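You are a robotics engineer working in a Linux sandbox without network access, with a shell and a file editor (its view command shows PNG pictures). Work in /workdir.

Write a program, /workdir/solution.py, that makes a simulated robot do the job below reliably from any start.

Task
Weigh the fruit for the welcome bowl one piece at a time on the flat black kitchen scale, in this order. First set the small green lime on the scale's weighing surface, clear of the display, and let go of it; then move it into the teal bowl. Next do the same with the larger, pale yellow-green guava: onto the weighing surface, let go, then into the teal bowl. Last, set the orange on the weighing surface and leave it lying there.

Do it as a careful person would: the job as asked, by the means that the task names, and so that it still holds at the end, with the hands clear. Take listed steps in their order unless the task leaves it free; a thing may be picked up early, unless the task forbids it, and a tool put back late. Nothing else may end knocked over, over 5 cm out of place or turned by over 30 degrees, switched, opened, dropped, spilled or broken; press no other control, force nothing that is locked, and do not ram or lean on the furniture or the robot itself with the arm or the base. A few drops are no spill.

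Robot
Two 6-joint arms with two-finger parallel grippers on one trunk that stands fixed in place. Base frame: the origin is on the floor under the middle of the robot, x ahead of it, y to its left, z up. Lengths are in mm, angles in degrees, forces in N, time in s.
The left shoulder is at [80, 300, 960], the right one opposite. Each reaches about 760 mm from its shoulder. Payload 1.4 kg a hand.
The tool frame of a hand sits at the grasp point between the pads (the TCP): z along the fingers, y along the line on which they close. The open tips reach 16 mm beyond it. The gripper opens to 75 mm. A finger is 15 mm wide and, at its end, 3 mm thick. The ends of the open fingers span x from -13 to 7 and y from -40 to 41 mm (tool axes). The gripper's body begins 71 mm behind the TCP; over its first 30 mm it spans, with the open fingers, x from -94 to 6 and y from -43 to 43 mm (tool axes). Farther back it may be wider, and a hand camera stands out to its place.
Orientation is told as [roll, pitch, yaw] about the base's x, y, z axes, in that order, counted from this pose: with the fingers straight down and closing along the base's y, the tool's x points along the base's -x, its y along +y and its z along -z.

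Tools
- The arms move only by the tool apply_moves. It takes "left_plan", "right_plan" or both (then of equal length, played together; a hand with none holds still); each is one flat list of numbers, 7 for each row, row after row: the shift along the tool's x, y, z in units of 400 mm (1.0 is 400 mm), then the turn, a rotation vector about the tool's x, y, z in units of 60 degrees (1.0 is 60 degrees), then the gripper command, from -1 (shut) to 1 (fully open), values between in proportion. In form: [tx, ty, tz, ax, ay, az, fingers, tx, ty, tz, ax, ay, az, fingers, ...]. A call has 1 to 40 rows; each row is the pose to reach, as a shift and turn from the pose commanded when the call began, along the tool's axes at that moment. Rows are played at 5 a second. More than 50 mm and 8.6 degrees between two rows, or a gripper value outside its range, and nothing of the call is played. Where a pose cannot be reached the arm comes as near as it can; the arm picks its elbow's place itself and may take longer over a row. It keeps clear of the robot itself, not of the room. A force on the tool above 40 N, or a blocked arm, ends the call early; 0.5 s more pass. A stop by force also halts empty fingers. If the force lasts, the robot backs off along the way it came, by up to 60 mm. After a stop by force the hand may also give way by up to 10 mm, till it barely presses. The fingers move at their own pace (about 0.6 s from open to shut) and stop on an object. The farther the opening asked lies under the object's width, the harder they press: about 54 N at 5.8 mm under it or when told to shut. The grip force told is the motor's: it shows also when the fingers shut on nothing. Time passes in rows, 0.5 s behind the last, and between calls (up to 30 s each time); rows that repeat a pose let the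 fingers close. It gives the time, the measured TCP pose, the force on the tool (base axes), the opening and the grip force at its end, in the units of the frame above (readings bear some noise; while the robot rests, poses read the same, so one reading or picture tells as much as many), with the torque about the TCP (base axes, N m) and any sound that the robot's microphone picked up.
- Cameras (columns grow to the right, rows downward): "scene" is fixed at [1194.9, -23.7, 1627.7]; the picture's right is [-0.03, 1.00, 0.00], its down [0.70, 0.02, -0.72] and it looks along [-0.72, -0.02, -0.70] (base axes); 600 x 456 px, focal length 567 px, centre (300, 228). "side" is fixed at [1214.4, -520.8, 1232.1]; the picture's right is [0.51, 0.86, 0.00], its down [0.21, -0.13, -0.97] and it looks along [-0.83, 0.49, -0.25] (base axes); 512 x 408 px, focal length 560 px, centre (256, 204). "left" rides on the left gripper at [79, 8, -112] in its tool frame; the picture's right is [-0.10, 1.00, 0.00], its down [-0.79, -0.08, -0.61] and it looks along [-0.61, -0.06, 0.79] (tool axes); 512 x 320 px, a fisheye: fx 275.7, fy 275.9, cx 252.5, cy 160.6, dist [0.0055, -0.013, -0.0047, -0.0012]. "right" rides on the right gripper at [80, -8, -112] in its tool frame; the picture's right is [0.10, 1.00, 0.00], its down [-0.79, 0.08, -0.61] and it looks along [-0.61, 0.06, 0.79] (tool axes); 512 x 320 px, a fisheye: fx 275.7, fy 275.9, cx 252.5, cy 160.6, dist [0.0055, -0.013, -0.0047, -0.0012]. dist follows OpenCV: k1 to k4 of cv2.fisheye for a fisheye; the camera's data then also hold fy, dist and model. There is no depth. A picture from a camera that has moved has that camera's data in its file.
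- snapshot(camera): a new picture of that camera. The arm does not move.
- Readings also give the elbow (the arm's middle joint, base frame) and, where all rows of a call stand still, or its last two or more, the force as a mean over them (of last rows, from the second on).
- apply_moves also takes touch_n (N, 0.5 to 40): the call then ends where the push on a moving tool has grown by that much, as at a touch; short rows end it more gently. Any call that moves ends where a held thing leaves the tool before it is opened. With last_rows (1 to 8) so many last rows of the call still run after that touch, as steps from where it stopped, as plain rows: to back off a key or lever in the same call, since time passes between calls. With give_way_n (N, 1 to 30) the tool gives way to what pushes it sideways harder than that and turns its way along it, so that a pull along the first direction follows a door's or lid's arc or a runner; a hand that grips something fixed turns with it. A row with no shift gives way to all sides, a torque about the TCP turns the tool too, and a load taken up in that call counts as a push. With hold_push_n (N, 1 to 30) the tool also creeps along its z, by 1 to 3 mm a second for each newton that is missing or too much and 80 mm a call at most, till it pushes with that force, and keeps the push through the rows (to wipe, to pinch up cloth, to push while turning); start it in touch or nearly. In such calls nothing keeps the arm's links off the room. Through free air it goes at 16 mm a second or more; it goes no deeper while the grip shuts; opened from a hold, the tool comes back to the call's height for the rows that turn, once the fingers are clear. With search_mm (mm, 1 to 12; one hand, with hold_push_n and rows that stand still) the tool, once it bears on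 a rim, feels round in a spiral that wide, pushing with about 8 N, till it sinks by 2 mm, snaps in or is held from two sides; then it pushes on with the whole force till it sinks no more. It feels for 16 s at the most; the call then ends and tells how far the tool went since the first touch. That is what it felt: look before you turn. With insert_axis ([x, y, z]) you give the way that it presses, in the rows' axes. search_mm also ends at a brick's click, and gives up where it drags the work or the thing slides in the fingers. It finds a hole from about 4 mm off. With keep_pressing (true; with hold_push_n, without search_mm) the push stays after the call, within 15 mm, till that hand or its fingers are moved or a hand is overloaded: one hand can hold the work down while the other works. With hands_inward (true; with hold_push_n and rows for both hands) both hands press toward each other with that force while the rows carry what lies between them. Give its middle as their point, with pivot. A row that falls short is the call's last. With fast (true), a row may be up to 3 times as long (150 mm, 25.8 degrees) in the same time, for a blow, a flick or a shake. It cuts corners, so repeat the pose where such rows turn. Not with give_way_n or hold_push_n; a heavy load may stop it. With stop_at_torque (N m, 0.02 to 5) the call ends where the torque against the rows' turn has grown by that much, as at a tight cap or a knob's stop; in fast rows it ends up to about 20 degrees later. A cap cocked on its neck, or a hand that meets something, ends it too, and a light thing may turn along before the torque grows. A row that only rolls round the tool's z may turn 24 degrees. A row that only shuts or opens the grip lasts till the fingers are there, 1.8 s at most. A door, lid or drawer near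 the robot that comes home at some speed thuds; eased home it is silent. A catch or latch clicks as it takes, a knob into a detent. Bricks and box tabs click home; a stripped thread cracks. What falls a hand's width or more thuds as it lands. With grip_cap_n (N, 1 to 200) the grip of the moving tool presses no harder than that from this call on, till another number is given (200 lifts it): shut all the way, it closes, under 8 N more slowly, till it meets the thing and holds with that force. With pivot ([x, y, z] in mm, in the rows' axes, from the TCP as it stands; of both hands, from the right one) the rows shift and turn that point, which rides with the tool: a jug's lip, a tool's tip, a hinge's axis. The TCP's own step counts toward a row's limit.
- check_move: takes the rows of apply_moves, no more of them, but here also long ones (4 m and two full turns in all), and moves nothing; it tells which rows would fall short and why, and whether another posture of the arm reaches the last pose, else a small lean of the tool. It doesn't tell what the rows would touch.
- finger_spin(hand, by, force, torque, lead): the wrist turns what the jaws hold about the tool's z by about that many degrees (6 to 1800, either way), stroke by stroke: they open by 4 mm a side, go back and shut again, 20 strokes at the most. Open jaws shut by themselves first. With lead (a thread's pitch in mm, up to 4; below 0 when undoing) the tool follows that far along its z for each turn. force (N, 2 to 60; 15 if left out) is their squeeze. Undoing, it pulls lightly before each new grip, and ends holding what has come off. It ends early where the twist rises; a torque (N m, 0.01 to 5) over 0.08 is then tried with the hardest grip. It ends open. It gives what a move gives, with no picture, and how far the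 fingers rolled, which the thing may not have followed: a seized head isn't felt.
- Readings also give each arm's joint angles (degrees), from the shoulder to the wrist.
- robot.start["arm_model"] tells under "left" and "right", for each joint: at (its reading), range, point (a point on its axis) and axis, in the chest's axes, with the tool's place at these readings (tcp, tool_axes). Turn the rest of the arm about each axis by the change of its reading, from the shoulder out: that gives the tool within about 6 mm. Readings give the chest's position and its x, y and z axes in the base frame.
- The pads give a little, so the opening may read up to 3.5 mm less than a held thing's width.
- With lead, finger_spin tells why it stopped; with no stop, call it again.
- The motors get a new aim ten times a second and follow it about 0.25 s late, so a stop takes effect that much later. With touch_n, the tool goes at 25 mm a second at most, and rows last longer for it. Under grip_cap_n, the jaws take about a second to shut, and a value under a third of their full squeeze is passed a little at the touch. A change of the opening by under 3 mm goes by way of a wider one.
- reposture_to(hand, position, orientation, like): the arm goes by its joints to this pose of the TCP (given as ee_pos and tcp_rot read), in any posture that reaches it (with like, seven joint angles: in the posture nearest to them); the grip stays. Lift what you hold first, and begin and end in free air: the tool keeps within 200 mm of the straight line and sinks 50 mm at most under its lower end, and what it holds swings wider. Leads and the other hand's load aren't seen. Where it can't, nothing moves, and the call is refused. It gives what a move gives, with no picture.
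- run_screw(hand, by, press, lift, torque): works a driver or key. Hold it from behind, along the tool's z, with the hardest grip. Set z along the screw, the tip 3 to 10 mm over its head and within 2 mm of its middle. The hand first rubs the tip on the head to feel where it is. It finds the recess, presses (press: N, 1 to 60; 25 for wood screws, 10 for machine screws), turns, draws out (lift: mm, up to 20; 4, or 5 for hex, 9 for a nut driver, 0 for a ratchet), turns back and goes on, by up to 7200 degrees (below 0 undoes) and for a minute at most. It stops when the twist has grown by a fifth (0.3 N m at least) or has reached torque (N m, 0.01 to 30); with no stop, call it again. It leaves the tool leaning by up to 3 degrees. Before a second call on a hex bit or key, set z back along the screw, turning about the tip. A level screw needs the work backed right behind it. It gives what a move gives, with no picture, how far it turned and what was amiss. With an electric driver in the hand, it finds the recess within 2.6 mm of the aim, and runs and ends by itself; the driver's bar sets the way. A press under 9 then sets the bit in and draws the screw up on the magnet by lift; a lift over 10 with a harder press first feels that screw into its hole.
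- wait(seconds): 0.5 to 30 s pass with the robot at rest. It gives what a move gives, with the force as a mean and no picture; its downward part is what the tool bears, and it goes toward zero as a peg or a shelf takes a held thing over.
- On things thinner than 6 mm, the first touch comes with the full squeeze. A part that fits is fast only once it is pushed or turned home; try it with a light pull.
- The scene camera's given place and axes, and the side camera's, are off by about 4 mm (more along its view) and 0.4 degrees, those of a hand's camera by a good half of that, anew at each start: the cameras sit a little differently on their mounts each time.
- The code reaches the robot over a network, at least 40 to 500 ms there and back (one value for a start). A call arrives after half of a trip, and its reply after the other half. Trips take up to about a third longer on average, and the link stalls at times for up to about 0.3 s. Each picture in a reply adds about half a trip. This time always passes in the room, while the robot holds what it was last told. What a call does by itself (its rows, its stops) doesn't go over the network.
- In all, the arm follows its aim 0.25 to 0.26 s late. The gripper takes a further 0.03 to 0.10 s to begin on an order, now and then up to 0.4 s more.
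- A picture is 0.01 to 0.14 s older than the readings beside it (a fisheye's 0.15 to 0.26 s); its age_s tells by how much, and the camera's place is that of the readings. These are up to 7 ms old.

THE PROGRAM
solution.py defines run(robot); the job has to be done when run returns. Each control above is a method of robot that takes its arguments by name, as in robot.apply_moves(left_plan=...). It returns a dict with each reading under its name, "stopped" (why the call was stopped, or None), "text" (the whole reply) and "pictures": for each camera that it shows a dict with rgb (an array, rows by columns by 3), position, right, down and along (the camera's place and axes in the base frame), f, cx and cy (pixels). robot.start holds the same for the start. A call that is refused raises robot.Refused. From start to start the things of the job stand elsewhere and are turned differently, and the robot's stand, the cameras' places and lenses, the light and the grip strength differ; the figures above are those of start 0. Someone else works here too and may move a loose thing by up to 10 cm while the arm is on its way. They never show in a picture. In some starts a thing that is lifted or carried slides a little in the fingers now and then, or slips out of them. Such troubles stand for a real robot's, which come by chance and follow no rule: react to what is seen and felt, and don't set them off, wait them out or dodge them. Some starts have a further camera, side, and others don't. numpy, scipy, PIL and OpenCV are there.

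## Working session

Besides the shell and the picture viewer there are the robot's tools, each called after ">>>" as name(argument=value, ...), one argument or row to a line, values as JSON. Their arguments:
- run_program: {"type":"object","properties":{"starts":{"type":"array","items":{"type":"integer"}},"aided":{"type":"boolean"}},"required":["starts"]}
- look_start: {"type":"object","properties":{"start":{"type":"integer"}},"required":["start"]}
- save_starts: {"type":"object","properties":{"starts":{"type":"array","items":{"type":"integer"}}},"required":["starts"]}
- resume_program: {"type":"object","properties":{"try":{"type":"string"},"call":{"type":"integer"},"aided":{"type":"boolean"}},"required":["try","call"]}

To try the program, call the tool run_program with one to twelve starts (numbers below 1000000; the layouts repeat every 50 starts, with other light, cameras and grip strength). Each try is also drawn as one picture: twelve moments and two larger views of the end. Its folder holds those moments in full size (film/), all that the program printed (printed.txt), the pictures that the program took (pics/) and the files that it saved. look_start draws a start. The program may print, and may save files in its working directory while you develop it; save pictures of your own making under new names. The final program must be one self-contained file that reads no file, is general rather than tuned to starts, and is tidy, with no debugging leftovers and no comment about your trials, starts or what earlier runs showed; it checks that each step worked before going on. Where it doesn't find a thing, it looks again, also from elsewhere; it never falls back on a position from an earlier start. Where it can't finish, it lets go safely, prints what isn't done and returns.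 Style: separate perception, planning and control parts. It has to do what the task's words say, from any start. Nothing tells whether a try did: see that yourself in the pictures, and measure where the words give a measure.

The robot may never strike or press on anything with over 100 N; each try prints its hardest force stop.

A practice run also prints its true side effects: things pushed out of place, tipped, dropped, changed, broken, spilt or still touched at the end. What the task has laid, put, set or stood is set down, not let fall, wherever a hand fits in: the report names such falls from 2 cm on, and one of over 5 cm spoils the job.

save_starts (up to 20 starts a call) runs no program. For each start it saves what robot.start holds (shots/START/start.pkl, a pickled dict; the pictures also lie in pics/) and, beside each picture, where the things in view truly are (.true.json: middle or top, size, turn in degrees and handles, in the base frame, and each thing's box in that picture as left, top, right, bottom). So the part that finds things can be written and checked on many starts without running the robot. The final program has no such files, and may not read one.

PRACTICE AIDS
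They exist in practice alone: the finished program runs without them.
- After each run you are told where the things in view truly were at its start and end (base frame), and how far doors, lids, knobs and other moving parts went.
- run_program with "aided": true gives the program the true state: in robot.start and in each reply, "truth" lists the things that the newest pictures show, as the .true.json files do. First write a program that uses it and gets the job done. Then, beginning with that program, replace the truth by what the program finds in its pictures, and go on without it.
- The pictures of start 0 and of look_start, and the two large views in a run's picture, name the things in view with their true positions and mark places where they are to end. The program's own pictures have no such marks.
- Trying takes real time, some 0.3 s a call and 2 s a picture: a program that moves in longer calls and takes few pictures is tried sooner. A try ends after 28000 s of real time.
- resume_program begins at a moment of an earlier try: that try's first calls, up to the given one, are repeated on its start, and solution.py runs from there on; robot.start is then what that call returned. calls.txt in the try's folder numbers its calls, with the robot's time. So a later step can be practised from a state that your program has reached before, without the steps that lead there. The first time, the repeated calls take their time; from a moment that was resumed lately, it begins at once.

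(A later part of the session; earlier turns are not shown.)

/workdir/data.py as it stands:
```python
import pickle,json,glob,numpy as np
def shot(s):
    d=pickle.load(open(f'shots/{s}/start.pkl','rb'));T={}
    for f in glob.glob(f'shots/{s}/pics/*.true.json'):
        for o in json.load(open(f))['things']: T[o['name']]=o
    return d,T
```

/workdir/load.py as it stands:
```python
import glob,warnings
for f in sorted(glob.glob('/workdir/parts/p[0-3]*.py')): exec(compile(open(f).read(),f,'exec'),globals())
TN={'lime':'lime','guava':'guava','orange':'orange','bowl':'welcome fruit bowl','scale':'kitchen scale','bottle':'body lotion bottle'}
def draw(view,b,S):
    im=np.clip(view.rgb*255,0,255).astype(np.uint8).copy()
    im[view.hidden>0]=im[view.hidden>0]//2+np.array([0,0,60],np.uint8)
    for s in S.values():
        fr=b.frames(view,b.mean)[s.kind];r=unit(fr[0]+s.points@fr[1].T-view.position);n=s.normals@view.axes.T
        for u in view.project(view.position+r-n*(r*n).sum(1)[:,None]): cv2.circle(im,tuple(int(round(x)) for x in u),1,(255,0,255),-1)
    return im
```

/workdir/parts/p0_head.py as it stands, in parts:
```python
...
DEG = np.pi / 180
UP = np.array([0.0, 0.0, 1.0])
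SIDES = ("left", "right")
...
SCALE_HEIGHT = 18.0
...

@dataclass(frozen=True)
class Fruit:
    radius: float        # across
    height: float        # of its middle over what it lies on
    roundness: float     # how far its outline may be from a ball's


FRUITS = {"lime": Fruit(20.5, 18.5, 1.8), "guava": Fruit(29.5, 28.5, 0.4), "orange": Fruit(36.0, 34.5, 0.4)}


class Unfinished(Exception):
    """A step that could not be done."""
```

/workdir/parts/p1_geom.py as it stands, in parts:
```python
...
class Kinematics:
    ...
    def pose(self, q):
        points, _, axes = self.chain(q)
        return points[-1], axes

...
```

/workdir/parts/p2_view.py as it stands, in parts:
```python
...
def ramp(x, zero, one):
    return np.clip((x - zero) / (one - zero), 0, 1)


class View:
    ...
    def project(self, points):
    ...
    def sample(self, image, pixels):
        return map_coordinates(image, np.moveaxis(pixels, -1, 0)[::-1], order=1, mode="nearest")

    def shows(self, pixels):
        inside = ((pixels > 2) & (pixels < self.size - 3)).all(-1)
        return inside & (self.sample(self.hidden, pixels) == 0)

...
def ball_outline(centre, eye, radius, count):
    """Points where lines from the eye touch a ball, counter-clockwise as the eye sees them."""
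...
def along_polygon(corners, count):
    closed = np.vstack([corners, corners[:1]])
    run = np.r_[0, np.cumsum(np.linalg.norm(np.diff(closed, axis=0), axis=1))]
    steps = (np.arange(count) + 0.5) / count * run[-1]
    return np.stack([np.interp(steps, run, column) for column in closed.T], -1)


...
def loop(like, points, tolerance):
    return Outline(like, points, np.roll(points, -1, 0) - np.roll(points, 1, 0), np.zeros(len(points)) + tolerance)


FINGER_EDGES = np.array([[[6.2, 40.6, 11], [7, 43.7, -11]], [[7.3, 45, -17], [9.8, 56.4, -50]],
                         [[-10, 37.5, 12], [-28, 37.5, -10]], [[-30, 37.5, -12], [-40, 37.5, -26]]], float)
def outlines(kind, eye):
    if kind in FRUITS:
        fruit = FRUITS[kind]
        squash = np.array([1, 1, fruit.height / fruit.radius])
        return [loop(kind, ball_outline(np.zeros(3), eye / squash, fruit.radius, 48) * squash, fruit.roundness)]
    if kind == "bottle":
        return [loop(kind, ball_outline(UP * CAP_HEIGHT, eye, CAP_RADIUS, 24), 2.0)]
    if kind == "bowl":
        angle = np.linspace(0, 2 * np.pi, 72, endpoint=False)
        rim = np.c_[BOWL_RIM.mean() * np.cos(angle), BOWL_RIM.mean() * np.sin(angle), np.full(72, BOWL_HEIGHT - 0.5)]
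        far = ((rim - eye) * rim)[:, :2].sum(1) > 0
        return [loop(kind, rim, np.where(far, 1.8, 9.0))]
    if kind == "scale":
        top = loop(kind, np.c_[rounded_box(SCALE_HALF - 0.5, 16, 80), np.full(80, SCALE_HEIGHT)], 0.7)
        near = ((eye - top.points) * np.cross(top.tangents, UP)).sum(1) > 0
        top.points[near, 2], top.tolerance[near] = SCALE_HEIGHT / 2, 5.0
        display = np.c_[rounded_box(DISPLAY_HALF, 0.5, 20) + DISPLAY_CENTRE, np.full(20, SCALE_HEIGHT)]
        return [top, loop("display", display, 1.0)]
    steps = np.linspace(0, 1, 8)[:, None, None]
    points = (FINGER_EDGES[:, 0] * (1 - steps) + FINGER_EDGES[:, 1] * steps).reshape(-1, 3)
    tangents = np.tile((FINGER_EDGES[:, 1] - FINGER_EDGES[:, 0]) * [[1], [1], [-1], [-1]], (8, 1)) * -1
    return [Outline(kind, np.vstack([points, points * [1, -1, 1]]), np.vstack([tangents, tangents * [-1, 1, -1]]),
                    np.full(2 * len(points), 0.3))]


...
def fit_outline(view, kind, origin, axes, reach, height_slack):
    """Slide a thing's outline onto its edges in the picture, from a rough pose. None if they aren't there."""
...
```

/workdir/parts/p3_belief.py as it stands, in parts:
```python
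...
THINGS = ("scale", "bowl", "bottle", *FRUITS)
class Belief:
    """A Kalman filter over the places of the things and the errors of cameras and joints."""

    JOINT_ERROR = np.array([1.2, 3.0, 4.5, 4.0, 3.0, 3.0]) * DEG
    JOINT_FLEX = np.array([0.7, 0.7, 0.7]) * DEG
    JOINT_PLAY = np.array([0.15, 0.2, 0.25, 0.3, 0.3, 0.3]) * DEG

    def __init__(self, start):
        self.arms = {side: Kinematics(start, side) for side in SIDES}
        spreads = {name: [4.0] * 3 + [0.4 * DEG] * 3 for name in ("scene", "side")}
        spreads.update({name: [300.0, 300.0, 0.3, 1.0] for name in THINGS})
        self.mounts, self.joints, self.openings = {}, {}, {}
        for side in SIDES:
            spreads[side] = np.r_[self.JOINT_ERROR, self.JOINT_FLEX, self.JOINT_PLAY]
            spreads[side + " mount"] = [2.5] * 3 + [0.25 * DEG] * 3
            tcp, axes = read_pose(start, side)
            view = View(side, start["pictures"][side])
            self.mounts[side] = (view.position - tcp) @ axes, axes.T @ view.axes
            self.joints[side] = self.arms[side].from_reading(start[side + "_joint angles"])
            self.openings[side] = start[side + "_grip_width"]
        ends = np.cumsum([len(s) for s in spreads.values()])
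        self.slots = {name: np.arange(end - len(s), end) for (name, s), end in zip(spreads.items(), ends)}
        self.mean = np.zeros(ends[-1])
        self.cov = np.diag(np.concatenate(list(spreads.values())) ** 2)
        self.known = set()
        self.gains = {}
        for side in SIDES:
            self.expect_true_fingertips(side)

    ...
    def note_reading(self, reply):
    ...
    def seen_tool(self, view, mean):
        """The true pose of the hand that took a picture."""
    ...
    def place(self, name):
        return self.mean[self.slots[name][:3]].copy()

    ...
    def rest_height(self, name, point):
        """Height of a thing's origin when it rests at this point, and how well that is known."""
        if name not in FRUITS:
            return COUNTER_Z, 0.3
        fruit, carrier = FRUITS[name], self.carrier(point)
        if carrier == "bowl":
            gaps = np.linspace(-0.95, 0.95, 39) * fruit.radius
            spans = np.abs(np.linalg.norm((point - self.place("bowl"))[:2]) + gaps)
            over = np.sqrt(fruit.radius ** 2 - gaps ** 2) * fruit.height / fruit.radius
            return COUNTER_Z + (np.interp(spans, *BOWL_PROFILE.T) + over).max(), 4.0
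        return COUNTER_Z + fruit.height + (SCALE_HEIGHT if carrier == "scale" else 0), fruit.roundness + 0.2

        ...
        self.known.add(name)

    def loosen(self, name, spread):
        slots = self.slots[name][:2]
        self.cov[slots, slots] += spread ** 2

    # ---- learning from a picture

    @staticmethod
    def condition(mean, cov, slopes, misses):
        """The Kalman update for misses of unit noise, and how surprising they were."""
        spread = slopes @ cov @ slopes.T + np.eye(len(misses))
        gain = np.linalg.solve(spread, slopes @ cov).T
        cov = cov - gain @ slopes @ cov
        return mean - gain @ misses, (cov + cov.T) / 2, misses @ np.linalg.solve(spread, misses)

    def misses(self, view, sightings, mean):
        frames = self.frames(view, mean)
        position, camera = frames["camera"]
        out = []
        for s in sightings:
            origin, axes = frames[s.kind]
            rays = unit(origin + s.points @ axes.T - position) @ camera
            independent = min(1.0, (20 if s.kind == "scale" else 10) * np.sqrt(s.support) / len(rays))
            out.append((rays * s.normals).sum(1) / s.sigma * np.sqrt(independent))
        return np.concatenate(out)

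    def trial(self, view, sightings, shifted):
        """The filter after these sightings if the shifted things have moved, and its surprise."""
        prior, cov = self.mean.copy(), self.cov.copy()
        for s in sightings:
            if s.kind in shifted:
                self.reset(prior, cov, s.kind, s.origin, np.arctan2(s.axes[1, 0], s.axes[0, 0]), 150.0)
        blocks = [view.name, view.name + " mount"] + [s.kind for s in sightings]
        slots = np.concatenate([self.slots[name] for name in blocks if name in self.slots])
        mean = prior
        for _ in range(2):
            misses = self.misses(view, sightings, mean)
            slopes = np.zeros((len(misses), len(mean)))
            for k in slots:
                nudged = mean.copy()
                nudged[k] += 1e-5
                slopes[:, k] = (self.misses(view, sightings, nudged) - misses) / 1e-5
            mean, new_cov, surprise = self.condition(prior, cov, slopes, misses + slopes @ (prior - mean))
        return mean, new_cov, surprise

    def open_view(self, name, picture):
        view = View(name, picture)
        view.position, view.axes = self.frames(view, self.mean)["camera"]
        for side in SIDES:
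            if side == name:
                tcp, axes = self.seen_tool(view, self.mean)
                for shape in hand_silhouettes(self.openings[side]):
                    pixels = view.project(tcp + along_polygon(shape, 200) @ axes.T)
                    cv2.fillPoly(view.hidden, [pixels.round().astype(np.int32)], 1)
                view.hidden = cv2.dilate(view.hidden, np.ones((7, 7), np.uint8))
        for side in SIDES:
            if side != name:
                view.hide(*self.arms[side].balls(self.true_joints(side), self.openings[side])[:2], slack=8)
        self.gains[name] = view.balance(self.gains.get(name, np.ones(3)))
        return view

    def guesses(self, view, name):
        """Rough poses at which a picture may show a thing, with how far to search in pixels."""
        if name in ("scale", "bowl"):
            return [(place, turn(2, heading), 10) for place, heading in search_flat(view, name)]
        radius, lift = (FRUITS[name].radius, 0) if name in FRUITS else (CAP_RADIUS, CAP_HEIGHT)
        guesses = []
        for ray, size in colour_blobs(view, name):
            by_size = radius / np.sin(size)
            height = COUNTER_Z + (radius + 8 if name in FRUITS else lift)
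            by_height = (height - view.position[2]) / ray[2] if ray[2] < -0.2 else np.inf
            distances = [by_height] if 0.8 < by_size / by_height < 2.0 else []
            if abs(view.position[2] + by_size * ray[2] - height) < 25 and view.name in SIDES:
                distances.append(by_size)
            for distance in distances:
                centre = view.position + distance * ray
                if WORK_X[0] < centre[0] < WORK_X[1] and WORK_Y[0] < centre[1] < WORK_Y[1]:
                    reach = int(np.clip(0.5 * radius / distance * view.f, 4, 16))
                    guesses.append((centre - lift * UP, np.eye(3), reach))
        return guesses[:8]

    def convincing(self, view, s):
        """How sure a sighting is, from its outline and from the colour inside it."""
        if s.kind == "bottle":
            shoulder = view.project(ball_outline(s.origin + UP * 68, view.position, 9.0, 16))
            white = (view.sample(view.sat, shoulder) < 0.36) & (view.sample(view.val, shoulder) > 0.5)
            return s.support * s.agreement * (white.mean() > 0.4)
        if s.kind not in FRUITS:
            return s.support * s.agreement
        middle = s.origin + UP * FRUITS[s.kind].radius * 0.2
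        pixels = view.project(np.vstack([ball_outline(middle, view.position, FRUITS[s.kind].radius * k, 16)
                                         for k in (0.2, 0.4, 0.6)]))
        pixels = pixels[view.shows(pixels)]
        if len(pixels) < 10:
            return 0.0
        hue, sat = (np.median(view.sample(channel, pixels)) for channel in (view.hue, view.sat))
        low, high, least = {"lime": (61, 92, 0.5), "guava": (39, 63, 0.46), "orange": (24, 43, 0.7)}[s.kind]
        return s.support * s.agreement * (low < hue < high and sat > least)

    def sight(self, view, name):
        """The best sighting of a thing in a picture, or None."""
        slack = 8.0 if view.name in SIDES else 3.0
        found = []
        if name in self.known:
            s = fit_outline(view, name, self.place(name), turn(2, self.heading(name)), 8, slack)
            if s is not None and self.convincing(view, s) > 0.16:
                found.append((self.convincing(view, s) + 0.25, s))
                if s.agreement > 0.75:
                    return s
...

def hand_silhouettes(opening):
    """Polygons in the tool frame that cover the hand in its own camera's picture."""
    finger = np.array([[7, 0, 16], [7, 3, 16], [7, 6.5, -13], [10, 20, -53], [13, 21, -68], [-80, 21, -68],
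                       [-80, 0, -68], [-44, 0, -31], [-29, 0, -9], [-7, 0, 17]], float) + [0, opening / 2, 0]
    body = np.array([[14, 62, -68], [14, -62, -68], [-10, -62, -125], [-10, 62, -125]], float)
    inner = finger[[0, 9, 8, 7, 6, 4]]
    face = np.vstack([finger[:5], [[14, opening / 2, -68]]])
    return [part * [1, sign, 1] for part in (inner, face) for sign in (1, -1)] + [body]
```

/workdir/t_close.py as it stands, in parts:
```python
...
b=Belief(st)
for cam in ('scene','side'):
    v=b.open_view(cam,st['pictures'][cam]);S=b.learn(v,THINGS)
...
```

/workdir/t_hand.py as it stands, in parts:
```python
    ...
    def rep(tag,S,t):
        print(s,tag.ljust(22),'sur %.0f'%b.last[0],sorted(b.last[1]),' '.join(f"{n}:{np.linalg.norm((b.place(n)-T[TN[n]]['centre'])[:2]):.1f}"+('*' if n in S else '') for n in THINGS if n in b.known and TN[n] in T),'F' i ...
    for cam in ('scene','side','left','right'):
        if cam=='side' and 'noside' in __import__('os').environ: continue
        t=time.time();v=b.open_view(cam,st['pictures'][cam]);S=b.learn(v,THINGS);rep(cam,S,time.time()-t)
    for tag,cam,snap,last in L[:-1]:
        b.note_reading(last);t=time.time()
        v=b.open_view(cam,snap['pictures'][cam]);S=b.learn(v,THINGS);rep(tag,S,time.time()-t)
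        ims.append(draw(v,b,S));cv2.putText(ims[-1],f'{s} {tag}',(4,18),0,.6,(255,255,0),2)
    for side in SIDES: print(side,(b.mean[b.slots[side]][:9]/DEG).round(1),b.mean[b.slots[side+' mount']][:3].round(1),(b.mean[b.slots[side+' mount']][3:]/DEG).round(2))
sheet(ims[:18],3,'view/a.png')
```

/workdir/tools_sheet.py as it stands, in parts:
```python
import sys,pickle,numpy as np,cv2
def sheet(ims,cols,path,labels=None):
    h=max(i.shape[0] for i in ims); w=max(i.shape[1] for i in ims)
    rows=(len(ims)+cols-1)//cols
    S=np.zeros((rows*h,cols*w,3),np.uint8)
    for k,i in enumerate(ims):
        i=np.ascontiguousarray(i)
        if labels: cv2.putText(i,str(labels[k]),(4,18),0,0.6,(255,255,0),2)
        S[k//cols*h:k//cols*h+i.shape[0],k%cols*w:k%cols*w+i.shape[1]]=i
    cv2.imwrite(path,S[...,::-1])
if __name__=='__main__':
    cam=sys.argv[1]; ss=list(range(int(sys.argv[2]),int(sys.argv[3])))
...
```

View /workdir/view/a.png

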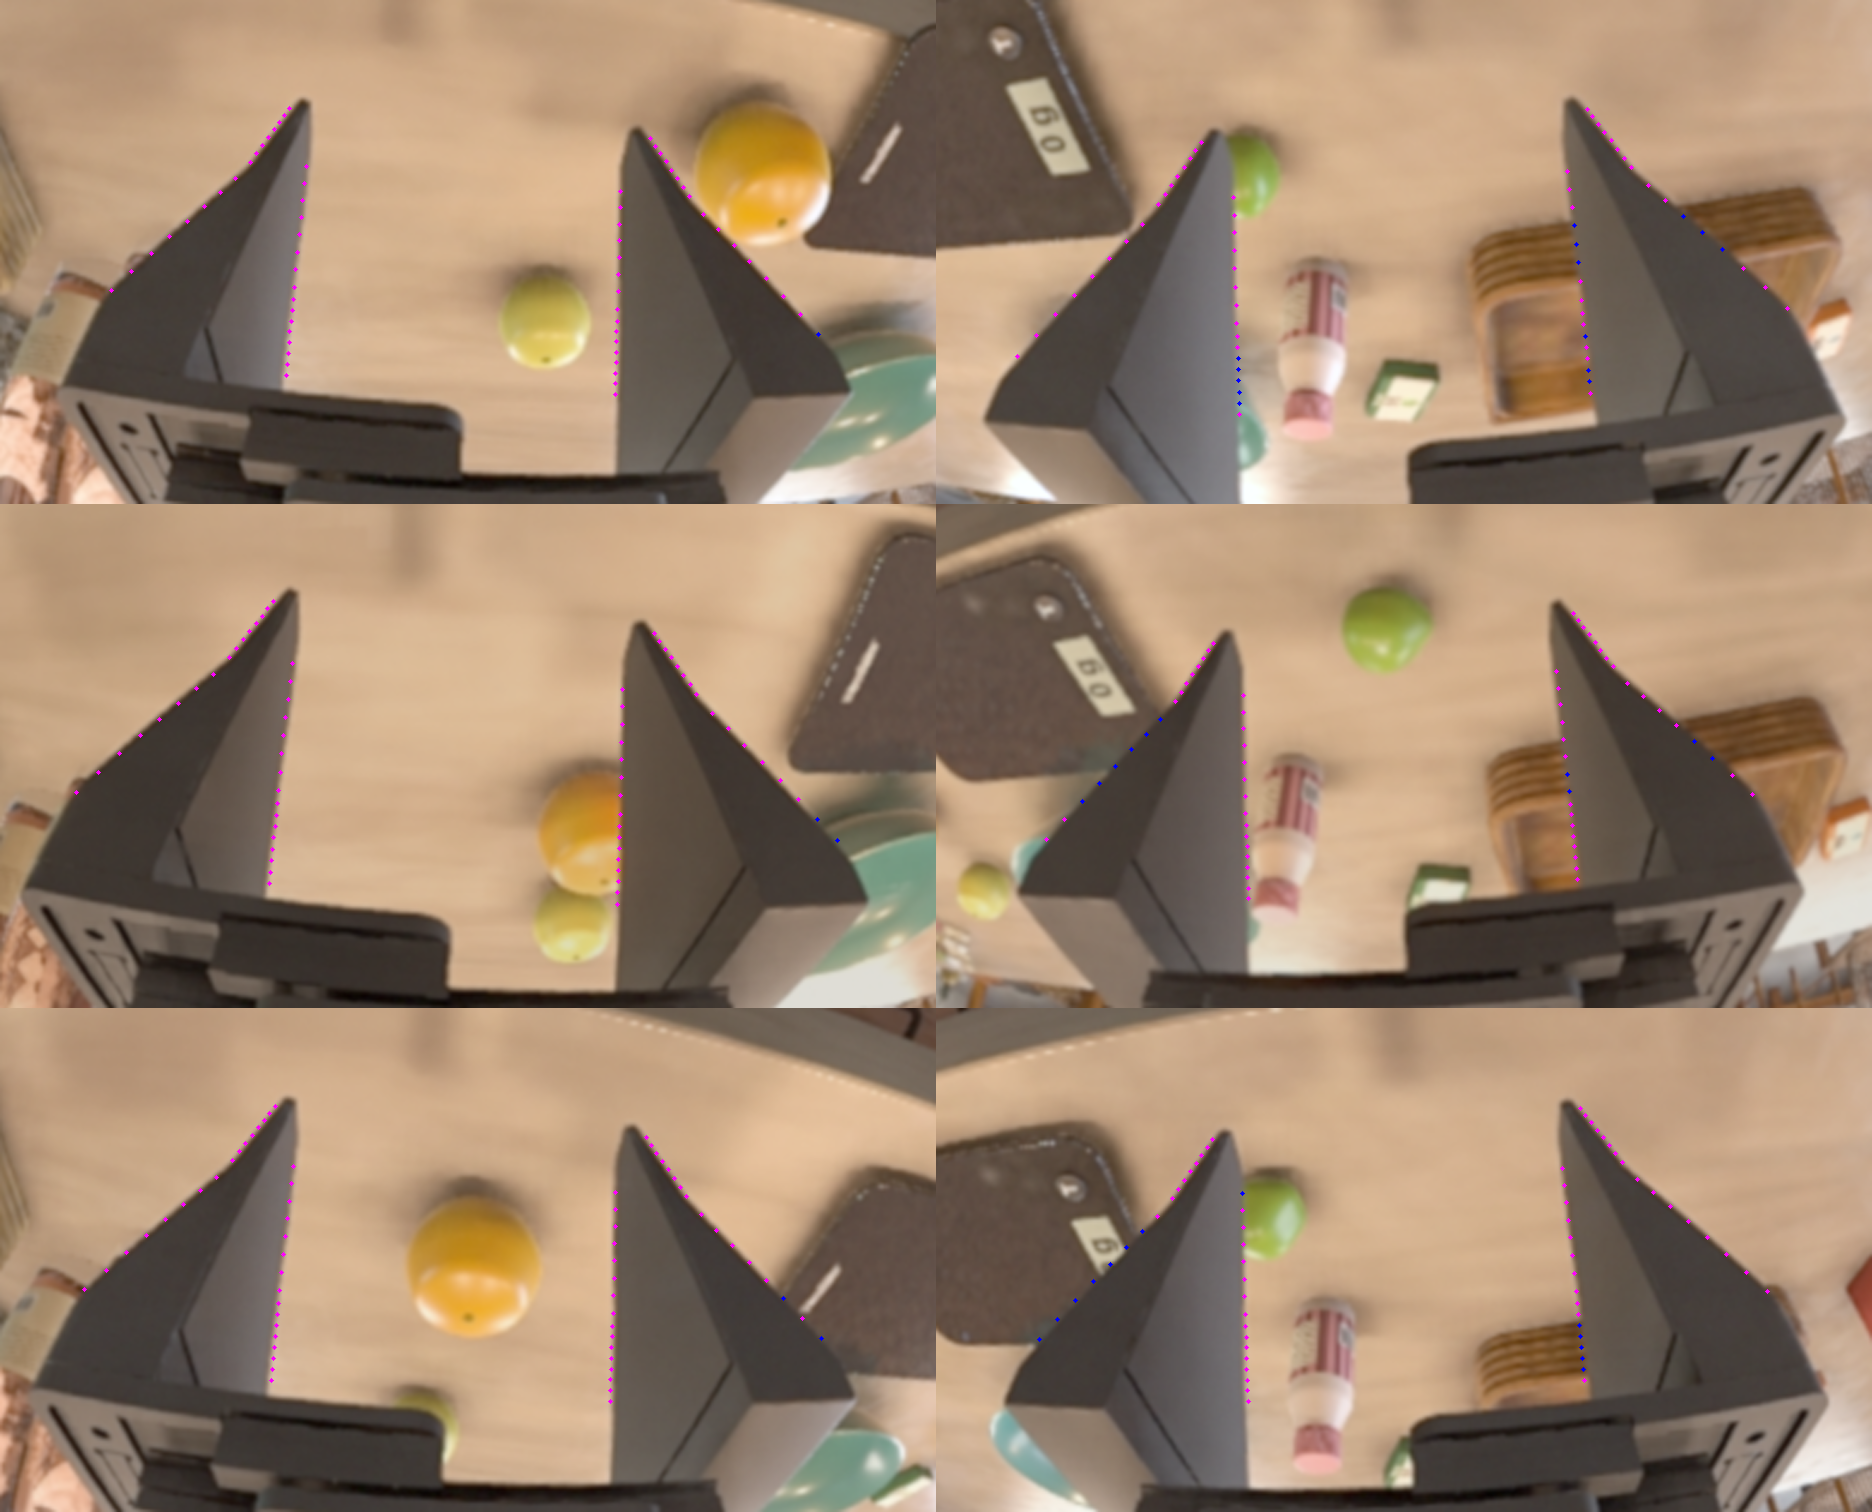

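```bash
cd /workdir && python - <<'E'
p='parts/p0_head.py';s=open(p).read()
old=s[s.index("@dataclass(frozen=True)"):s.index("class Unfinished")]
new='''@dataclass(frozen=True)
class Fruit:
    radius: float        # across
    squash: float        # upright radius as a share of that
    height: float        # of its middle over what it lies on
    roundness: float     # how far its outline may be from that shape
    hues: tuple
    saturation: float    # the least


FRUITS = {"lime": Fruit(21.6, 0.91, 18.5, 1.6, (61, 92), 0.5),
          "guava": Fruit(29.1, 1.0, 28.7, 0.5, (39, 63), 0.46),
          "orange": Fruit(35.6, 0.97, 34.5, 0.4, (24, 43), 0.7)}


'''
s=s.replace(old,new);open(p,'w').write(s)

p='parts/p2_view.py';s=open(p).read()
old=s[s.index("FINGER_EDGES = "):s.index('    if kind == "bottle":')]
new='''# Stretches of an open finger's outline as the hand's camera sees it, in the tool frame.
FINGER_EDGES = np.array([[[7.7, 40.3, 8.8], [8.5, 43.6, -13.2]], [[8.8, 45.4, -19.2], [11.3, 56.3, -52.2]],
                         [[-8.5, 37.15, 9.8], [-26.5, 37.55, -12.2]], [[-28.5, 37.7, -14.2], [-38.5, 38, -28.2]]])


def outlines(kind, eye):
    if kind in FRUITS:
        fruit = FRUITS[kind]
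        squash = np.array([1, 1, fruit.squash])
        points = ball_outline(np.zeros(3), eye / squash, fruit.radius, 48) * squash
        glare = 1.5 * ramp(points[:, 2] / fruit.radius, 0.25, 0.6)
        return [loop(kind, points, np.hypot(fruit.roundness, glare))]
'''
s=s.replace(old,new)
s=s.replace("= SCALE_HEIGHT / 2, 5.0","= SCALE_HEIGHT / 3, 4.0").replace('loop("display", display, 1.0)','loop("display", display, 1.5)')
open(p,'w').write(s)

p='parts/p3_belief.py';s=open(p).read()
s=s.replace("np.array([0.15, 0.2, 0.25, 0.3, 0.3, 0.3]) * DEG","np.array([0.2, 0.3, 0.4, 0.4, 0.3, 0.3]) * DEG")
s=s.replace("        self.gains = {}\n","        self.gains = {}\n        self.finger_sightings = dict.fromkeys(SIDES, 0)\n")
s=s.replace("* fruit.height / fruit.radius\n","* fruit.height / fruit.radius\n")
old=s[s.index("    def convincing("):s.index("def hand_silhouettes")]
new='''    @staticmethod
    def convincing(view, s):
        """How sure a sighting is, from its outline and from the colour inside it."""
        if s.kind == "bottle":
            shoulder = view.project(ball_outline(s.origin + UP * 68, view.position, 9.0, 16))
            white = (view.sample(view.sat, shoulder) < 0.36) & (view.sample(view.val, shoulder) > 0.5)
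            return s.support * s.agreement * (white.mean() > 0.4)
        if s.kind not in FRUITS:
            return s.support * s.agreement
        fruit = FRUITS[s.kind]
        middle = s.origin + UP * fruit.radius * 0.2
        pixels = view.project(np.vstack([ball_outline(middle, view.position, fruit.radius * k, 16)
                                         for k in (0.2, 0.4, 0.6)]))
        pixels = pixels[view.shows(pixels)]
        if len(pixels) < 10:
            return 0.0
        hue, sat = (np.median(view.sample(channel, pixels)) for channel in (view.hue, view.sat))
        return s.support * s.agreement * (fruit.hues[0] < hue < fruit.hues[1] and sat > fruit.saturation)

    def sight(self, view, name, expected):
        """The best sighting of a thing in a picture, or None. It is sought first at the expected pose."""
        slack = 8.0 if view.name in SIDES else 3.0
        found = []
        if expected is not None:
            s = fit_outline(view, name, *expected, 8, slack)
            if s is not None and self.convincing(view, s) > 0.16:
                found.append((self.convincing(view, s) + 0.25, s))
        if not found or found[0][1].agreement < 0.75:
            needed = 0.3 if name in FRUITS or name not in self.known else 0.45
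            for origin, axes, reach in self.guesses(view, name):
                s = fit_outline(view, name, origin, axes, reach, slack)
                if s is not None and self.convincing(view, s) > needed:
                    if name not in self.known or np.linalg.norm(s.origin - self.place(name)) < self.MOVED_AT_MOST:
                        found.append((self.convincing(view, s), s))
        for _, s in sorted(found, key=lambda pair: -pair[0]):
            if self.trial(view, [s], {name})[2] < 30:
                return s
        return None

    def explain(self, view, sightings):
        """The filter after these sightings, with as few things taken to have moved as will do."""
        seen = {s.kind for s in sightings} & set(THINGS)
        shifted = seen - self.known
        best = self.trial(view, sightings, shifted)
        floor = self.trial(view, sightings, seen)[2]
        while best[2] > floor + self.SURPRISE:
            options = {name: self.trial(view, sightings, shifted | {name}) for name in seen - shifted}
            name = min(options, key=lambda name: options[name][2])
            if options[name][2] > best[2] - self.SURPRISE:
                break
            best = options[name]
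            shifted.add(name)
        return best[:2]

    def learn(self, view, names):
        """Take in a picture. Gives the sightings by name."""
        fingers = []
        if view.name in SIDES and self.openings[view.name] > 74 and self.finger_sightings[view.name] < 3:
            s = fit_outline(view, "fingers", *self.seen_tool(view, self.mean), 10, 60.0)
            if s is not None and s.support > 0.6:
                self.finger_sightings[view.name] += 1
                fingers.append(s)
        mean, cov, seen = self.mean, self.cov, {}
        for _ in range(2):
            frames = self.frames(view, mean)
            sightings = (self.sight(view, name, frames[name] if name in self.known or name in seen else None)
                         for name in names)
            seen = {s.kind: s for s in sightings if s is not None}
            if not seen and not fingers:
                return {}
            mean, cov = self.explain(view, [*seen.values(), *fingers])
            before = view.position, view.axes
            view.position, view.axes = self.frames(view, mean)["camera"]
            if np.linalg.norm(view.position - before[0]) < 4 and np.abs(view.axes - before[1]).max() < 0.7 * DEG:
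                break
        self.mean, self.cov = mean, cov
        self.known |= set(seen)
        return seen

    def in_hand(self, view, name, offset):
        """Where a held fruit's middle is in the tool frame; the last known offset if it doesn't show."""
        tcp, axes = self.seen_tool(view, self.mean)
        centre = tcp + axes @ offset
        s = fit_outline(view, name, centre, np.eye(3), 24, 60.0)
        if s is None or s.support < 0.25:
            return offset
        rays, normals = centre + s.points - view.position, s.normals @ view.axes.T
        weights = np.sqrt(6 / len(rays)) / (s.sigma * np.linalg.norm(rays, axis=1))
        slide, _, _ = self.condition(np.zeros(3), np.diag([5.0, 0.5, 5.0]) ** 2, normals @ axes * weights[:, None],
                                     (rays * normals).sum(1) * weights)
        return offset + slide


'''
s=s.replace(old,new)
s=s.replace("""
    def __init__(self, start):
        self.arms =""","""    MOVED_AT_MOST = 170.0    # a known thing isn't sought farther than this from its place
    SURPRISE = 16.0          # chi squared from which a thing counts as moved

    def __init__(self, start):
        self.arms =""")
s=s.replace("""        for side in SIDES:
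            if side == name:
                tcp, axes = self.seen_tool(view, self.mean)
                for shape in hand_silhouettes(self.openings[side]):
                    pixels = view.project(tcp + along_polygon(shape, 200) @ axes.T)
                    cv2.fillPoly(view.hidden, [pixels.round().astype(np.int32)], 1)
                view.hidden = cv2.dilate(view.hidden, np.ones((7, 7), np.uint8))
""","""        if name in SIDES:
            tcp, axes = self.seen_tool(view, self.mean)
            for shape in hand_silhouettes(self.openings[name]):
                pixels = view.project(tcp + along_polygon(shape, 200) @ axes.T)
                cv2.fillPoly(view.hidden, [pixels.round().astype(np.int32)], 1)
            view.hidden = cv2.dilate(view.hidden, np.ones((7, 7), np.uint8))
""")
open(p,'w').write(s)
s=open('t_hand.py').read()
s=s.replace("'sur %.0f'%b.last[0],sorted(b.last[1]),","").replace("for cam in ('scene','side','left','right'):","for cam in ('scene','side'):").replace("    for tag,cam,snap,last in L[:-1]:\n","    for tag,cam,snap,last in [L[i] for i in (1,2,3,4,10,11,12,13)]:\n")
open('t_hand.py','w').write(s)
E
noside=1 python t_hand.py 1 2 3 4 5 6
python - <<'E'
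import sys;sys.path.insert(0,'/workdir')
import os;os.chdir('/workdir')
from data import shot
for s in range(35):
    d,T=shot(s);print(s,*[(n[:5],[int(x) for x in T[n]['centre'][:2]]) for n in ('lime','guava','orange','kitchen scale','welcome fruit bowl')],T.get('body lotion bottle',{}).get('centre'))
E
```

```text
1 scene                  scale:19.2* bowl:15.8* bottle:15.5* lime:18.4* guava:12.4* orange:16.3*  0.8s
1 right 25 380 10 0      scale:17.9* bowl:13.1* bottle:13.8 lime:18.4* guava:10.5 orange:14.0*  1.3s
1 right 30 480 25 0      scale:7.6* bowl:6.3* bottle:4.8 lime:9.0* guava:5.4* orange:6.8  0.7s
1 right 30 480 25 30     scale:6.5* bowl:3.6* bottle:2.4 lime:6.8* guava:5.5* orange:7.2*  0.5s
1 right 32 560 40 0      scale:6.4* bowl:3.8* bottle:2.1 lime:6.9* guava:5.5 orange:7.2  0.3s
1 left 25 380 10 0       scale:2.9* bowl:1.6 bottle:0.7* lime:2.2* guava:3.6* orange:4.3*  1.0s
1 left 30 480 25 0       scale:2.8* bowl:0.6* bottle:0.6 lime:2.1 guava:3.5 orange:4.1*  0.3s
1 left 30 480 25 30      scale:2.2* bowl:0.3* bottle:0.8 lime:1.7 guava:3.1* orange:3.5  0.5s
1 left 32 560 40 0       scale:1.8 bowl:0.3* bottle:0.8 lime:1.5 guava:2.8* orange:2.9*  0.4s
left [-0.1  0.9 -1.6  0.8 -0.5 -0.  -0.  -0.1  0.1] [-2.   0.1  5.5] [-0.18  0.1   0.05]
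right [ 0.9 -0.6  0.4 -0.8  1.7 -0.1  0.  -0.   0.2] [ 3.6 -0.8 -2.8] [ 0.12  0.01 -0.03]
2 scene                  scale:3.3* bowl:3.2* lime:5.8* guava:1.8* orange:1.5*  0.6s
2 right 25 380 10 0      scale:7.4* bowl:7.6 lime:7.9* guava:6.3 orange:6.2*  0.8s
2 right 30 480 25 0      scale:12.3* bowl:12.5* lime:11.7* guava:11.6* orange:12.2*  0.7s
2 right 30 480 25 30     scale:12.2* bowl:12.7* lime:12.7* guava:11.7 orange:12.2*  0.4s
2 right 32 560 40 0      scale:10.0* bowl:9.6* lime:10.9* guava:8.4* orange:9.0*  1.0s
2 left 25 380 10 0       scale:6.5* bowl:6.1* lime:7.1* guava:5.2 orange:6.1  0.6s
2 left 30 480 25 0       scale:2.7* bowl:2.9* lime:2.8 guava:3.4* orange:3.9  0.8s
2 left 30 480 25 30      scale:2.6* bowl:2.8* lime:2.5 guava:3.6* orange:3.9*  0.3s
2 left 32 560 40 0       scale:1.9* bowl:3.1* lime:0.7 guava:4.6* orange:4.5*  0.3s
left [ 0.5 -1.9  2.1 -1.3  3.   6.1  0.   0.1  0.3] [ 4.6  0.7 -3.5] [-0.27 -0.07  0.18]
right [-1.5  4.8 -7.2  8.1 -0.3  1.8 -0.2  0.   0.7] [-3.2 -1.5  1.9] [ 0.35  0.06 -0.1 ]
3 scene                  scale:9.2* bowl:8.1* bottle:6.9* lime:11.8* guava:5.2* orange:5.2*  0.8s
3 right 25 380 10 0      scale:5.5* bowl:6.0 bottle:3.2 lime:8.7* guava:4.5 orange:4.1*  0.8s
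3 right 30 480 25 0      scale:5.5* bowl:6.2* bottle:4.3 lime:8.0* guava:4.8* orange:4.7  0.7s
3 right 30 480 25 30     scale:4.5* bowl:5.0* bottle:3.5 lime:6.6* guava:3.8* orange:3.9*  0.4s
3 right 32 560 40 0      scale:4.2* bowl:4.1* bottle:165.1* lime:6.2* guava:3.2 orange:3.5  0.7s
3 left 25 380 10 0       scale:3.9* bowl:4.0* bottle:166.8 lime:5.2* guava:2.9 orange:3.3*  0.9s
3 left 30 480 25 0       scale:5.6* bowl:6.6* bottle:169.0 lime:7.1 guava:4.2* orange:4.4*  0.3s
3 left 30 480 25 30      scale:5.5* bowl:6.2* bottle:169.5 lime:7.0 guava:4.1* orange:4.4*  0.3s
3 left 32 560 40 0       scale:6.1* bowl:6.9* bottle:169.6 lime:7.7 guava:4.4* orange:4.7*  0.3s
left [-0.1  1.1 -2.2  3.2 -0.9  0.5  0.1  0.  -0.1] [-0.5  0.2 -0.4] [-0.14  0.21  0.09]
right [ 1.9  0.5 -1.1  2.   4.4 -3.1 -0.1  0.   0.2] [ 1.   1.5 -0.8] [ 0.03  0.04 -0.04]
4 scene                  scale:5.8* bowl:7.9* bottle:8.6* lime:6.1* guava:6.8* orange:4.9*  0.5s
4 right 25 380 10 0      scale:4.1* bowl:6.7 bottle:6.9 lime:6.7* guava:5.2* orange:2.9*  0.6s
4 right 30 480 25 0      scale:8.2* bowl:9.7* bottle:10.8 lime:10.4* guava:7.6* orange:5.3  0.6s
4 right 30 480 25 30     scale:8.7* bowl:10.1* bottle:11.6 lime:10.7* guava:8.1 orange:5.6*  0.3s
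4 right 32 560 40 0      scale:9.2* bowl:10.6* bottle:171.5* lime:11.0* guava:8.2* orange:5.9  0.7s
4 left 25 380 10 0       scale:6.4* bowl:7.3 bottle:168.4 lime:7.7* guava:5.4 orange:3.7*  0.9s
4 left 30 480 25 0       scale:1.4* bowl:2.1* bottle:161.8 lime:2.8 guava:0.8* orange:0.8*  1.1s
4 left 30 480 25 30      scale:2.5* bowl:2.8* bottle:157.5 lime:3.3 guava:2.4* orange:2.7*  0.7s
4 left 32 560 40 0       scale:3.7 bowl:4.1* bottle:156.1 lime:4.5 guava:3.6* orange:3.6*  0.4s
left [-0.6 -2.1  2.5 -3.2 -0.2 -2.2  0.1 -0.   0.1] [ 0.9 -0.6 -0. ] [ 0.05 -0.25  0.  ]
right [-1.   1.5 -2.1  2.6  0.1  1.6  0.2  0.   0.2] [-3.6  2.5 -0.1] [ 0.04  0.12 -0.06]
5 scene                  scale:8.0* bowl:6.5* bottle:6.6* lime:8.0* guava:8.1* orange:7.9*  0.5s
5 right 25 380 10 0      scale:0.6* bowl:0.4 bottle:1.8 lime:1.6* guava:1.4 orange:0.5*  0.4s
5 right 30 480 25 0      scale:1.6* bowl:1.2* bottle:3.3 lime:2.0* guava:3.1 orange:2.1  0.3s
5 right 30 480 25 30     scale:2.3* bowl:1.3* bottle:3.4 lime:2.6* guava:2.9* orange:1.9*  0.3s
5 right 32 560 40 0      scale:2.4 bowl:1.3* bottle:3.5 lime:2.9* guava:2.9 orange:2.0  0.5s
5 left 25 380 10 0       scale:0.8* bowl:1.6 bottle:2.8 lime:1.1* guava:1.1* orange:1.1  1.1s
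5 left 30 480 25 0       scale:1.8* bowl:3.4* bottle:2.9 lime:0.8 guava:2.7 orange:2.7*  0.9s
5 left 30 480 25 30      scale:2.4* bowl:3.5* bottle:2.7 lime:1.5 guava:3.4* orange:3.4  0.6s
5 left 32 560 40 0       scale:3.3* bowl:4.4* bottle:3.3 lime:2.3 guava:4.1* orange:4.2*  0.7s
left [-0.5  0.3 -0.4  1.1 -3.  -0.4 -0.1  0.   0.7] [-2.2 -0.2  1. ] [0.07 0.34 0.02]
right [ 0.5  0.1 -1.   1.2  0.8  2.1  0.  -0.  -0.1] [ 2.  -1.3 -1.6] [0.02 0.02 0.03]
6 scene                  scale:5.6* bowl:3.5* bottle:4.5* lime:6.0* guava:4.3* orange:4.9*  0.6s
6 right 25 380 10 0      scale:1.3* bowl:1.2* bottle:0.4 lime:1.8* guava:1.0* orange:1.6  0.9s
6 right 30 480 25 0      scale:4.7* bowl:3.7* bottle:2.8 lime:4.9* guava:5.1* orange:4.4*  0.3s
6 right 30 480 25 30     scale:6.4* bowl:5.0* bottle:4.1 lime:6.6* guava:6.9* orange:6.0*  0.3s
6 right 32 560 40 0      scale:7.1 bowl:5.6* bottle:4.6 lime:7.1* guava:7.8 orange:6.8*  0.5s
6 left 25 380 10 0       scale:7.1 bowl:5.6 bottle:4.6 lime:7.1 guava:7.8 orange:6.8  0.3s
6 left 30 480 25 0       scale:7.5 bowl:6.1 bottle:5.1 lime:7.5 guava:8.2 orange:7.2*  0.4s
6 left 30 480 25 30      scale:7.5 bowl:6.1 bottle:5.1 lime:7.5 guava:8.2 orange:7.2  0.4s
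6 left 32 560 40 0       scale:8.2 bowl:6.7 bottle:5.7 lime:8.1 guava:8.8 orange:7.8*  0.5s
left [ 0.2 -0.2 -0.4  1.1  0.2 -0.8 -0.   0.   0. ] [ 0.1 -0.4 -1.3] [-0.03  0.02  0.03]
right [ 1.  -1.   0.7 -2.4  3.7  1.4  0.  -0.1  0.1] [-0.9 -0.7 -0.4] [ 0.16 -0.08 -0.03]
0 ('lime', [522, 175]) ('guava', [596, -195]) ('orang', [484, -252]) ('kitch', [500, 9]) ('welco', [716, 14]) [620.0, 180.0, 930.0]
1 ('lime', [516, 208]) ('guava', [632, -227]) ('orang', [483, -142]) ('kitch', [470, 30]) ('welco', [719, 70]) [620.0, 230.0, 930.0]
2 ('lime', [498, 269]) ('guava', [740, -206]) ('orang', [620, -213]) ('kitch', [500, 10]) ('welco', [701, 20]) [620.0, 180.0, 930.0]
3 ('lime', [518, 217]) ('guava', [748, -280]) ('orang', [547, -275]) ('kitch', [535, 30]) ('welco', [735, 30]) [620.0, 230.0, 930.0]
4 ('lime', [514, 265]) ('guava', [767, -204]) ('orang', [449, -187]) ('kitch', [520, 30]) ('welco', [742, 52]) [620.0, 230.0, 930.0]
5 ('lime', [431, 179]) ('guava', [706, -360]) ('orang', [514, -269]) ('kitch', [531, -70]) ('welco', [749, -18]) [620.0, 130.0, 930.0]
6 ('lime', [511, 172]) ('guava', [610, -317]) ('orang', [690, -215]) ('kitch', [532, -20]) ('welco', [732, -20]) [620.0, 180.0, 930.0]
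7 ('lime', [478, 280]) ('guava', [828, -212]) ('orang', [444, -169]) ('kitch', [542, 30]) ('welco', [742, 30]) [620.0, 230.0, 930.0]
8 ('lime', [495, 244]) ('guava', [621, -266]) ('orang', [515, -206]) ('kitch', [500, -10]) ('welco', [734, -23]) [620.0, 230.0, 930.0]
9 ('lime', [481, 346]) ('guava', [805, -192]) ('orang', [454, -233]) ('kitch', [536, 30]) ('welco', [736, 30]) [620.0, 230.0, 930.0]
10 ('lime', [548, 272]) ('guava', [773, -115]) ('orang', [555, -170]) ('kitch', [500, 52]) ('welco', [700, 52]) [620.0, 230.0, 930.0]
11 ('lime', [509, 246]) ('guava', [775, -332]) ('orang', [562, -345]) ('kitch', [527, -70]) ('welco', [738, -16]) [620.0, 130.0, 930.0]
12 ('lime', [541, 283]) ('guava', [746, -272]) ('orang', [590, -152]) ('kitch', [539, 30]) ('welco', [739, 30]) [620.0, 230.0, 930.0]
13 ('lime', [439, 228]) ('guava', [717, -286]) ('orang', [537, -268]) ('kitch', [500, -64]) ('welco', [742, -43]) [620.0, 180.0, 930.0]
14 ('lime', [526, 174]) ('guava', [653, -278]) ('orang', [480, -229]) ('kitch', [500, 1]) ('welco', [747, 46]) [620.0, 230.0, 930.0]
15 ('lime', [505, 267]) ('guava', [670, -259]) ('orang', [554, -276]) ('kitch', [500, -38]) ('welco', [747, -80]) [620.0, 130.0, 930.0]
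16 ('lime', [592, 298]) ('guava', [685, -156]) ('orang', [538, -155]) ('kitch', [500, 75]) ('welco', [700, 75]) [620.0, 230.0, 930.0]
17 ('lime', [519, 235]) ('guava', [555, -196]) ('orang', [445, -243]) ('kitch', [500, -18]) ('welco', [730, -27]) [620.0, 230.0, 930.0]
18 ('lime', [430, 98]) ('guava', [672, -322]) ('orang', [502, -372]) ('kitch', [500, -105]) ('welco', [739, -87]) [620.0, 130.0, 930.0]
19 ('lime', [459, 310]) ('guava', [653, -201]) ('orang', [547, -281]) ('kitch', [500, 8]) ('welco', [700, 8]) [620.0, 180.0, 930.0]
20 ('lime', [514, 223]) ('guava', [681, -239]) ('orang', [436, -302]) ('kitch', [500, -56]) ('welco', [729, -8]) [620.0, 180.0, 930.0]
21 ('lime', [578, 221]) ('guava', [728, -295]) ('orang', [573, -353]) ('kitch', [500, -24]) ('welco', [742, -105]) [620.0, 130.0, 930.0]
22 ('lime', [451, 195]) ('guava', [814, -234]) ('orang', [592, -295]) ('kitch', [530, -70]) ('welco', [732, -44]) [620.0, 130.0, 930.0]
23 ('lime', [494, 236]) ('guava', [731, -251]) ('orang', [483, -268]) ('kitch', [500, -67]) ('welco', [741, -48]) [620.0, 180.0, 930.0]
24 ('lime', [415, 256]) ('guava', [789, -263]) ('orang', [590, -269]) ('kitch', [500, -9]) ('welco', [711, -35]) [620.0, 230.0, 930.0]
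25 ('lime', [616, 259]) ('guava', [719, -263]) ('orang', [587, -254]) ('kitch', [544, -20]) ('welco', [744, -20]) [620.0, 180.0, 930.0]
26 ('lime', [441, 284]) ('guava', [689, -222]) ('orang', [496, -326]) ('kitch', [472, -20]) ('welco', [693, -28]) [620.0, 180.0, 930.0]
27 ('lime', [555, 116]) ('guava', [808, -313]) ('orang', [653, -365]) ('kitch', [500, -122]) ('welco', [717, -140]) [620.0, 130.0, 930.0]
28 ('lime', [525, 154]) ('guava', [687, -255]) ('orang', [482, -271]) ('kitch', [500, -17]) ('welco', [747, -21]) [620.0, 230.0, 930.0]
29 ('lime', [488, 257]) ('guava', [681, -224]) ('orang', [474, -275]) ('kitch', [500, 21]) ('welco', [700, 21]) [620.0, 180.0, 930.0]
30 ('lime', [533, 321]) ('guava', [704, -140]) ('orang', [486, -191]) ('kitch', [469, 30]) ('welco', [669, 30]) [620.0, 230.0, 930.0]
31 ('lime', [456, 164]) ('guava', [790, -175]) ('orang', [480, -280]) ('kitch', [500, 0]) ('welco', [742, -12]) [620.0, 230.0, 930.0]
32 ('lime', [554, 269]) ('guava', [620, -261]) ('orang', [455, -167]) ('kitch', [545, 30]) ('welco', [745, 30]) [620.0, 230.0, 930.0]
33 ('lime', [498, 137]) ('guava', [662, -221]) ('orang', [468, -204]) ('kitch', [468, -20]) ('welco', [718, -4]) [620.0, 180.0, 930.0]
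34 ('lime', [544, 196]) ('guava', [697, -175]) ('orang', [511, -226]) ('kitch', [500, -13]) ('welco', [738, 37]) [620.0, 230.0, 930.0]
```

```bash
cd /workdir && python - <<'E'
p='parts/p3_belief.py';s=open(p).read()
s=s.replace("""        if not found or found[0][1].agreement < 0.75:
""","""        lookalikes = name == "bottle" and name in self.known and view.name in SIDES
        if not lookalikes and (not found or found[0][1].agreement < 0.75):
""")
open(p,'w').write(s)
E
cat > t_dbg.py <<'E'
from load import *
import pickle,sys,time
from tools_sheet import sheet
L=pickle.load(open(f'runs/006_start6/log.pkl','rb'));st=L[-1][2];T={o['name']:o for o in st['truth']}
b=Belief(st)
for cam in ('scene','side'):
    v=b.open_view(cam,st['pictures'][cam]);S=b.learn(v,THINGS)
ims=[]
for i in (9,10,11):
    tag,cam,snap,last=L[i]
    b.note_reading(last)
    v=b.open_view(cam,snap['pictures'][cam]);print(b.gains[cam])
    S=b.learn(v,THINGS)
    ims+=[snap['pictures'][cam]['rgb'],draw(v,b,S),np.uint8(np.dstack([v.like['orange']+v.like['scale']*.5,v.like['lime']+v.like['scale']*.5,v.like['bowl']]).clip(0,1)*255)]
sheet(ims,3,'view/a.png')
E
python t_dbg.py
```

```text
[1. 1. 1.]
[1.69999998 1.6652046  2.19384103]
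[1.27944252 1.20904907 1.41823775]
```

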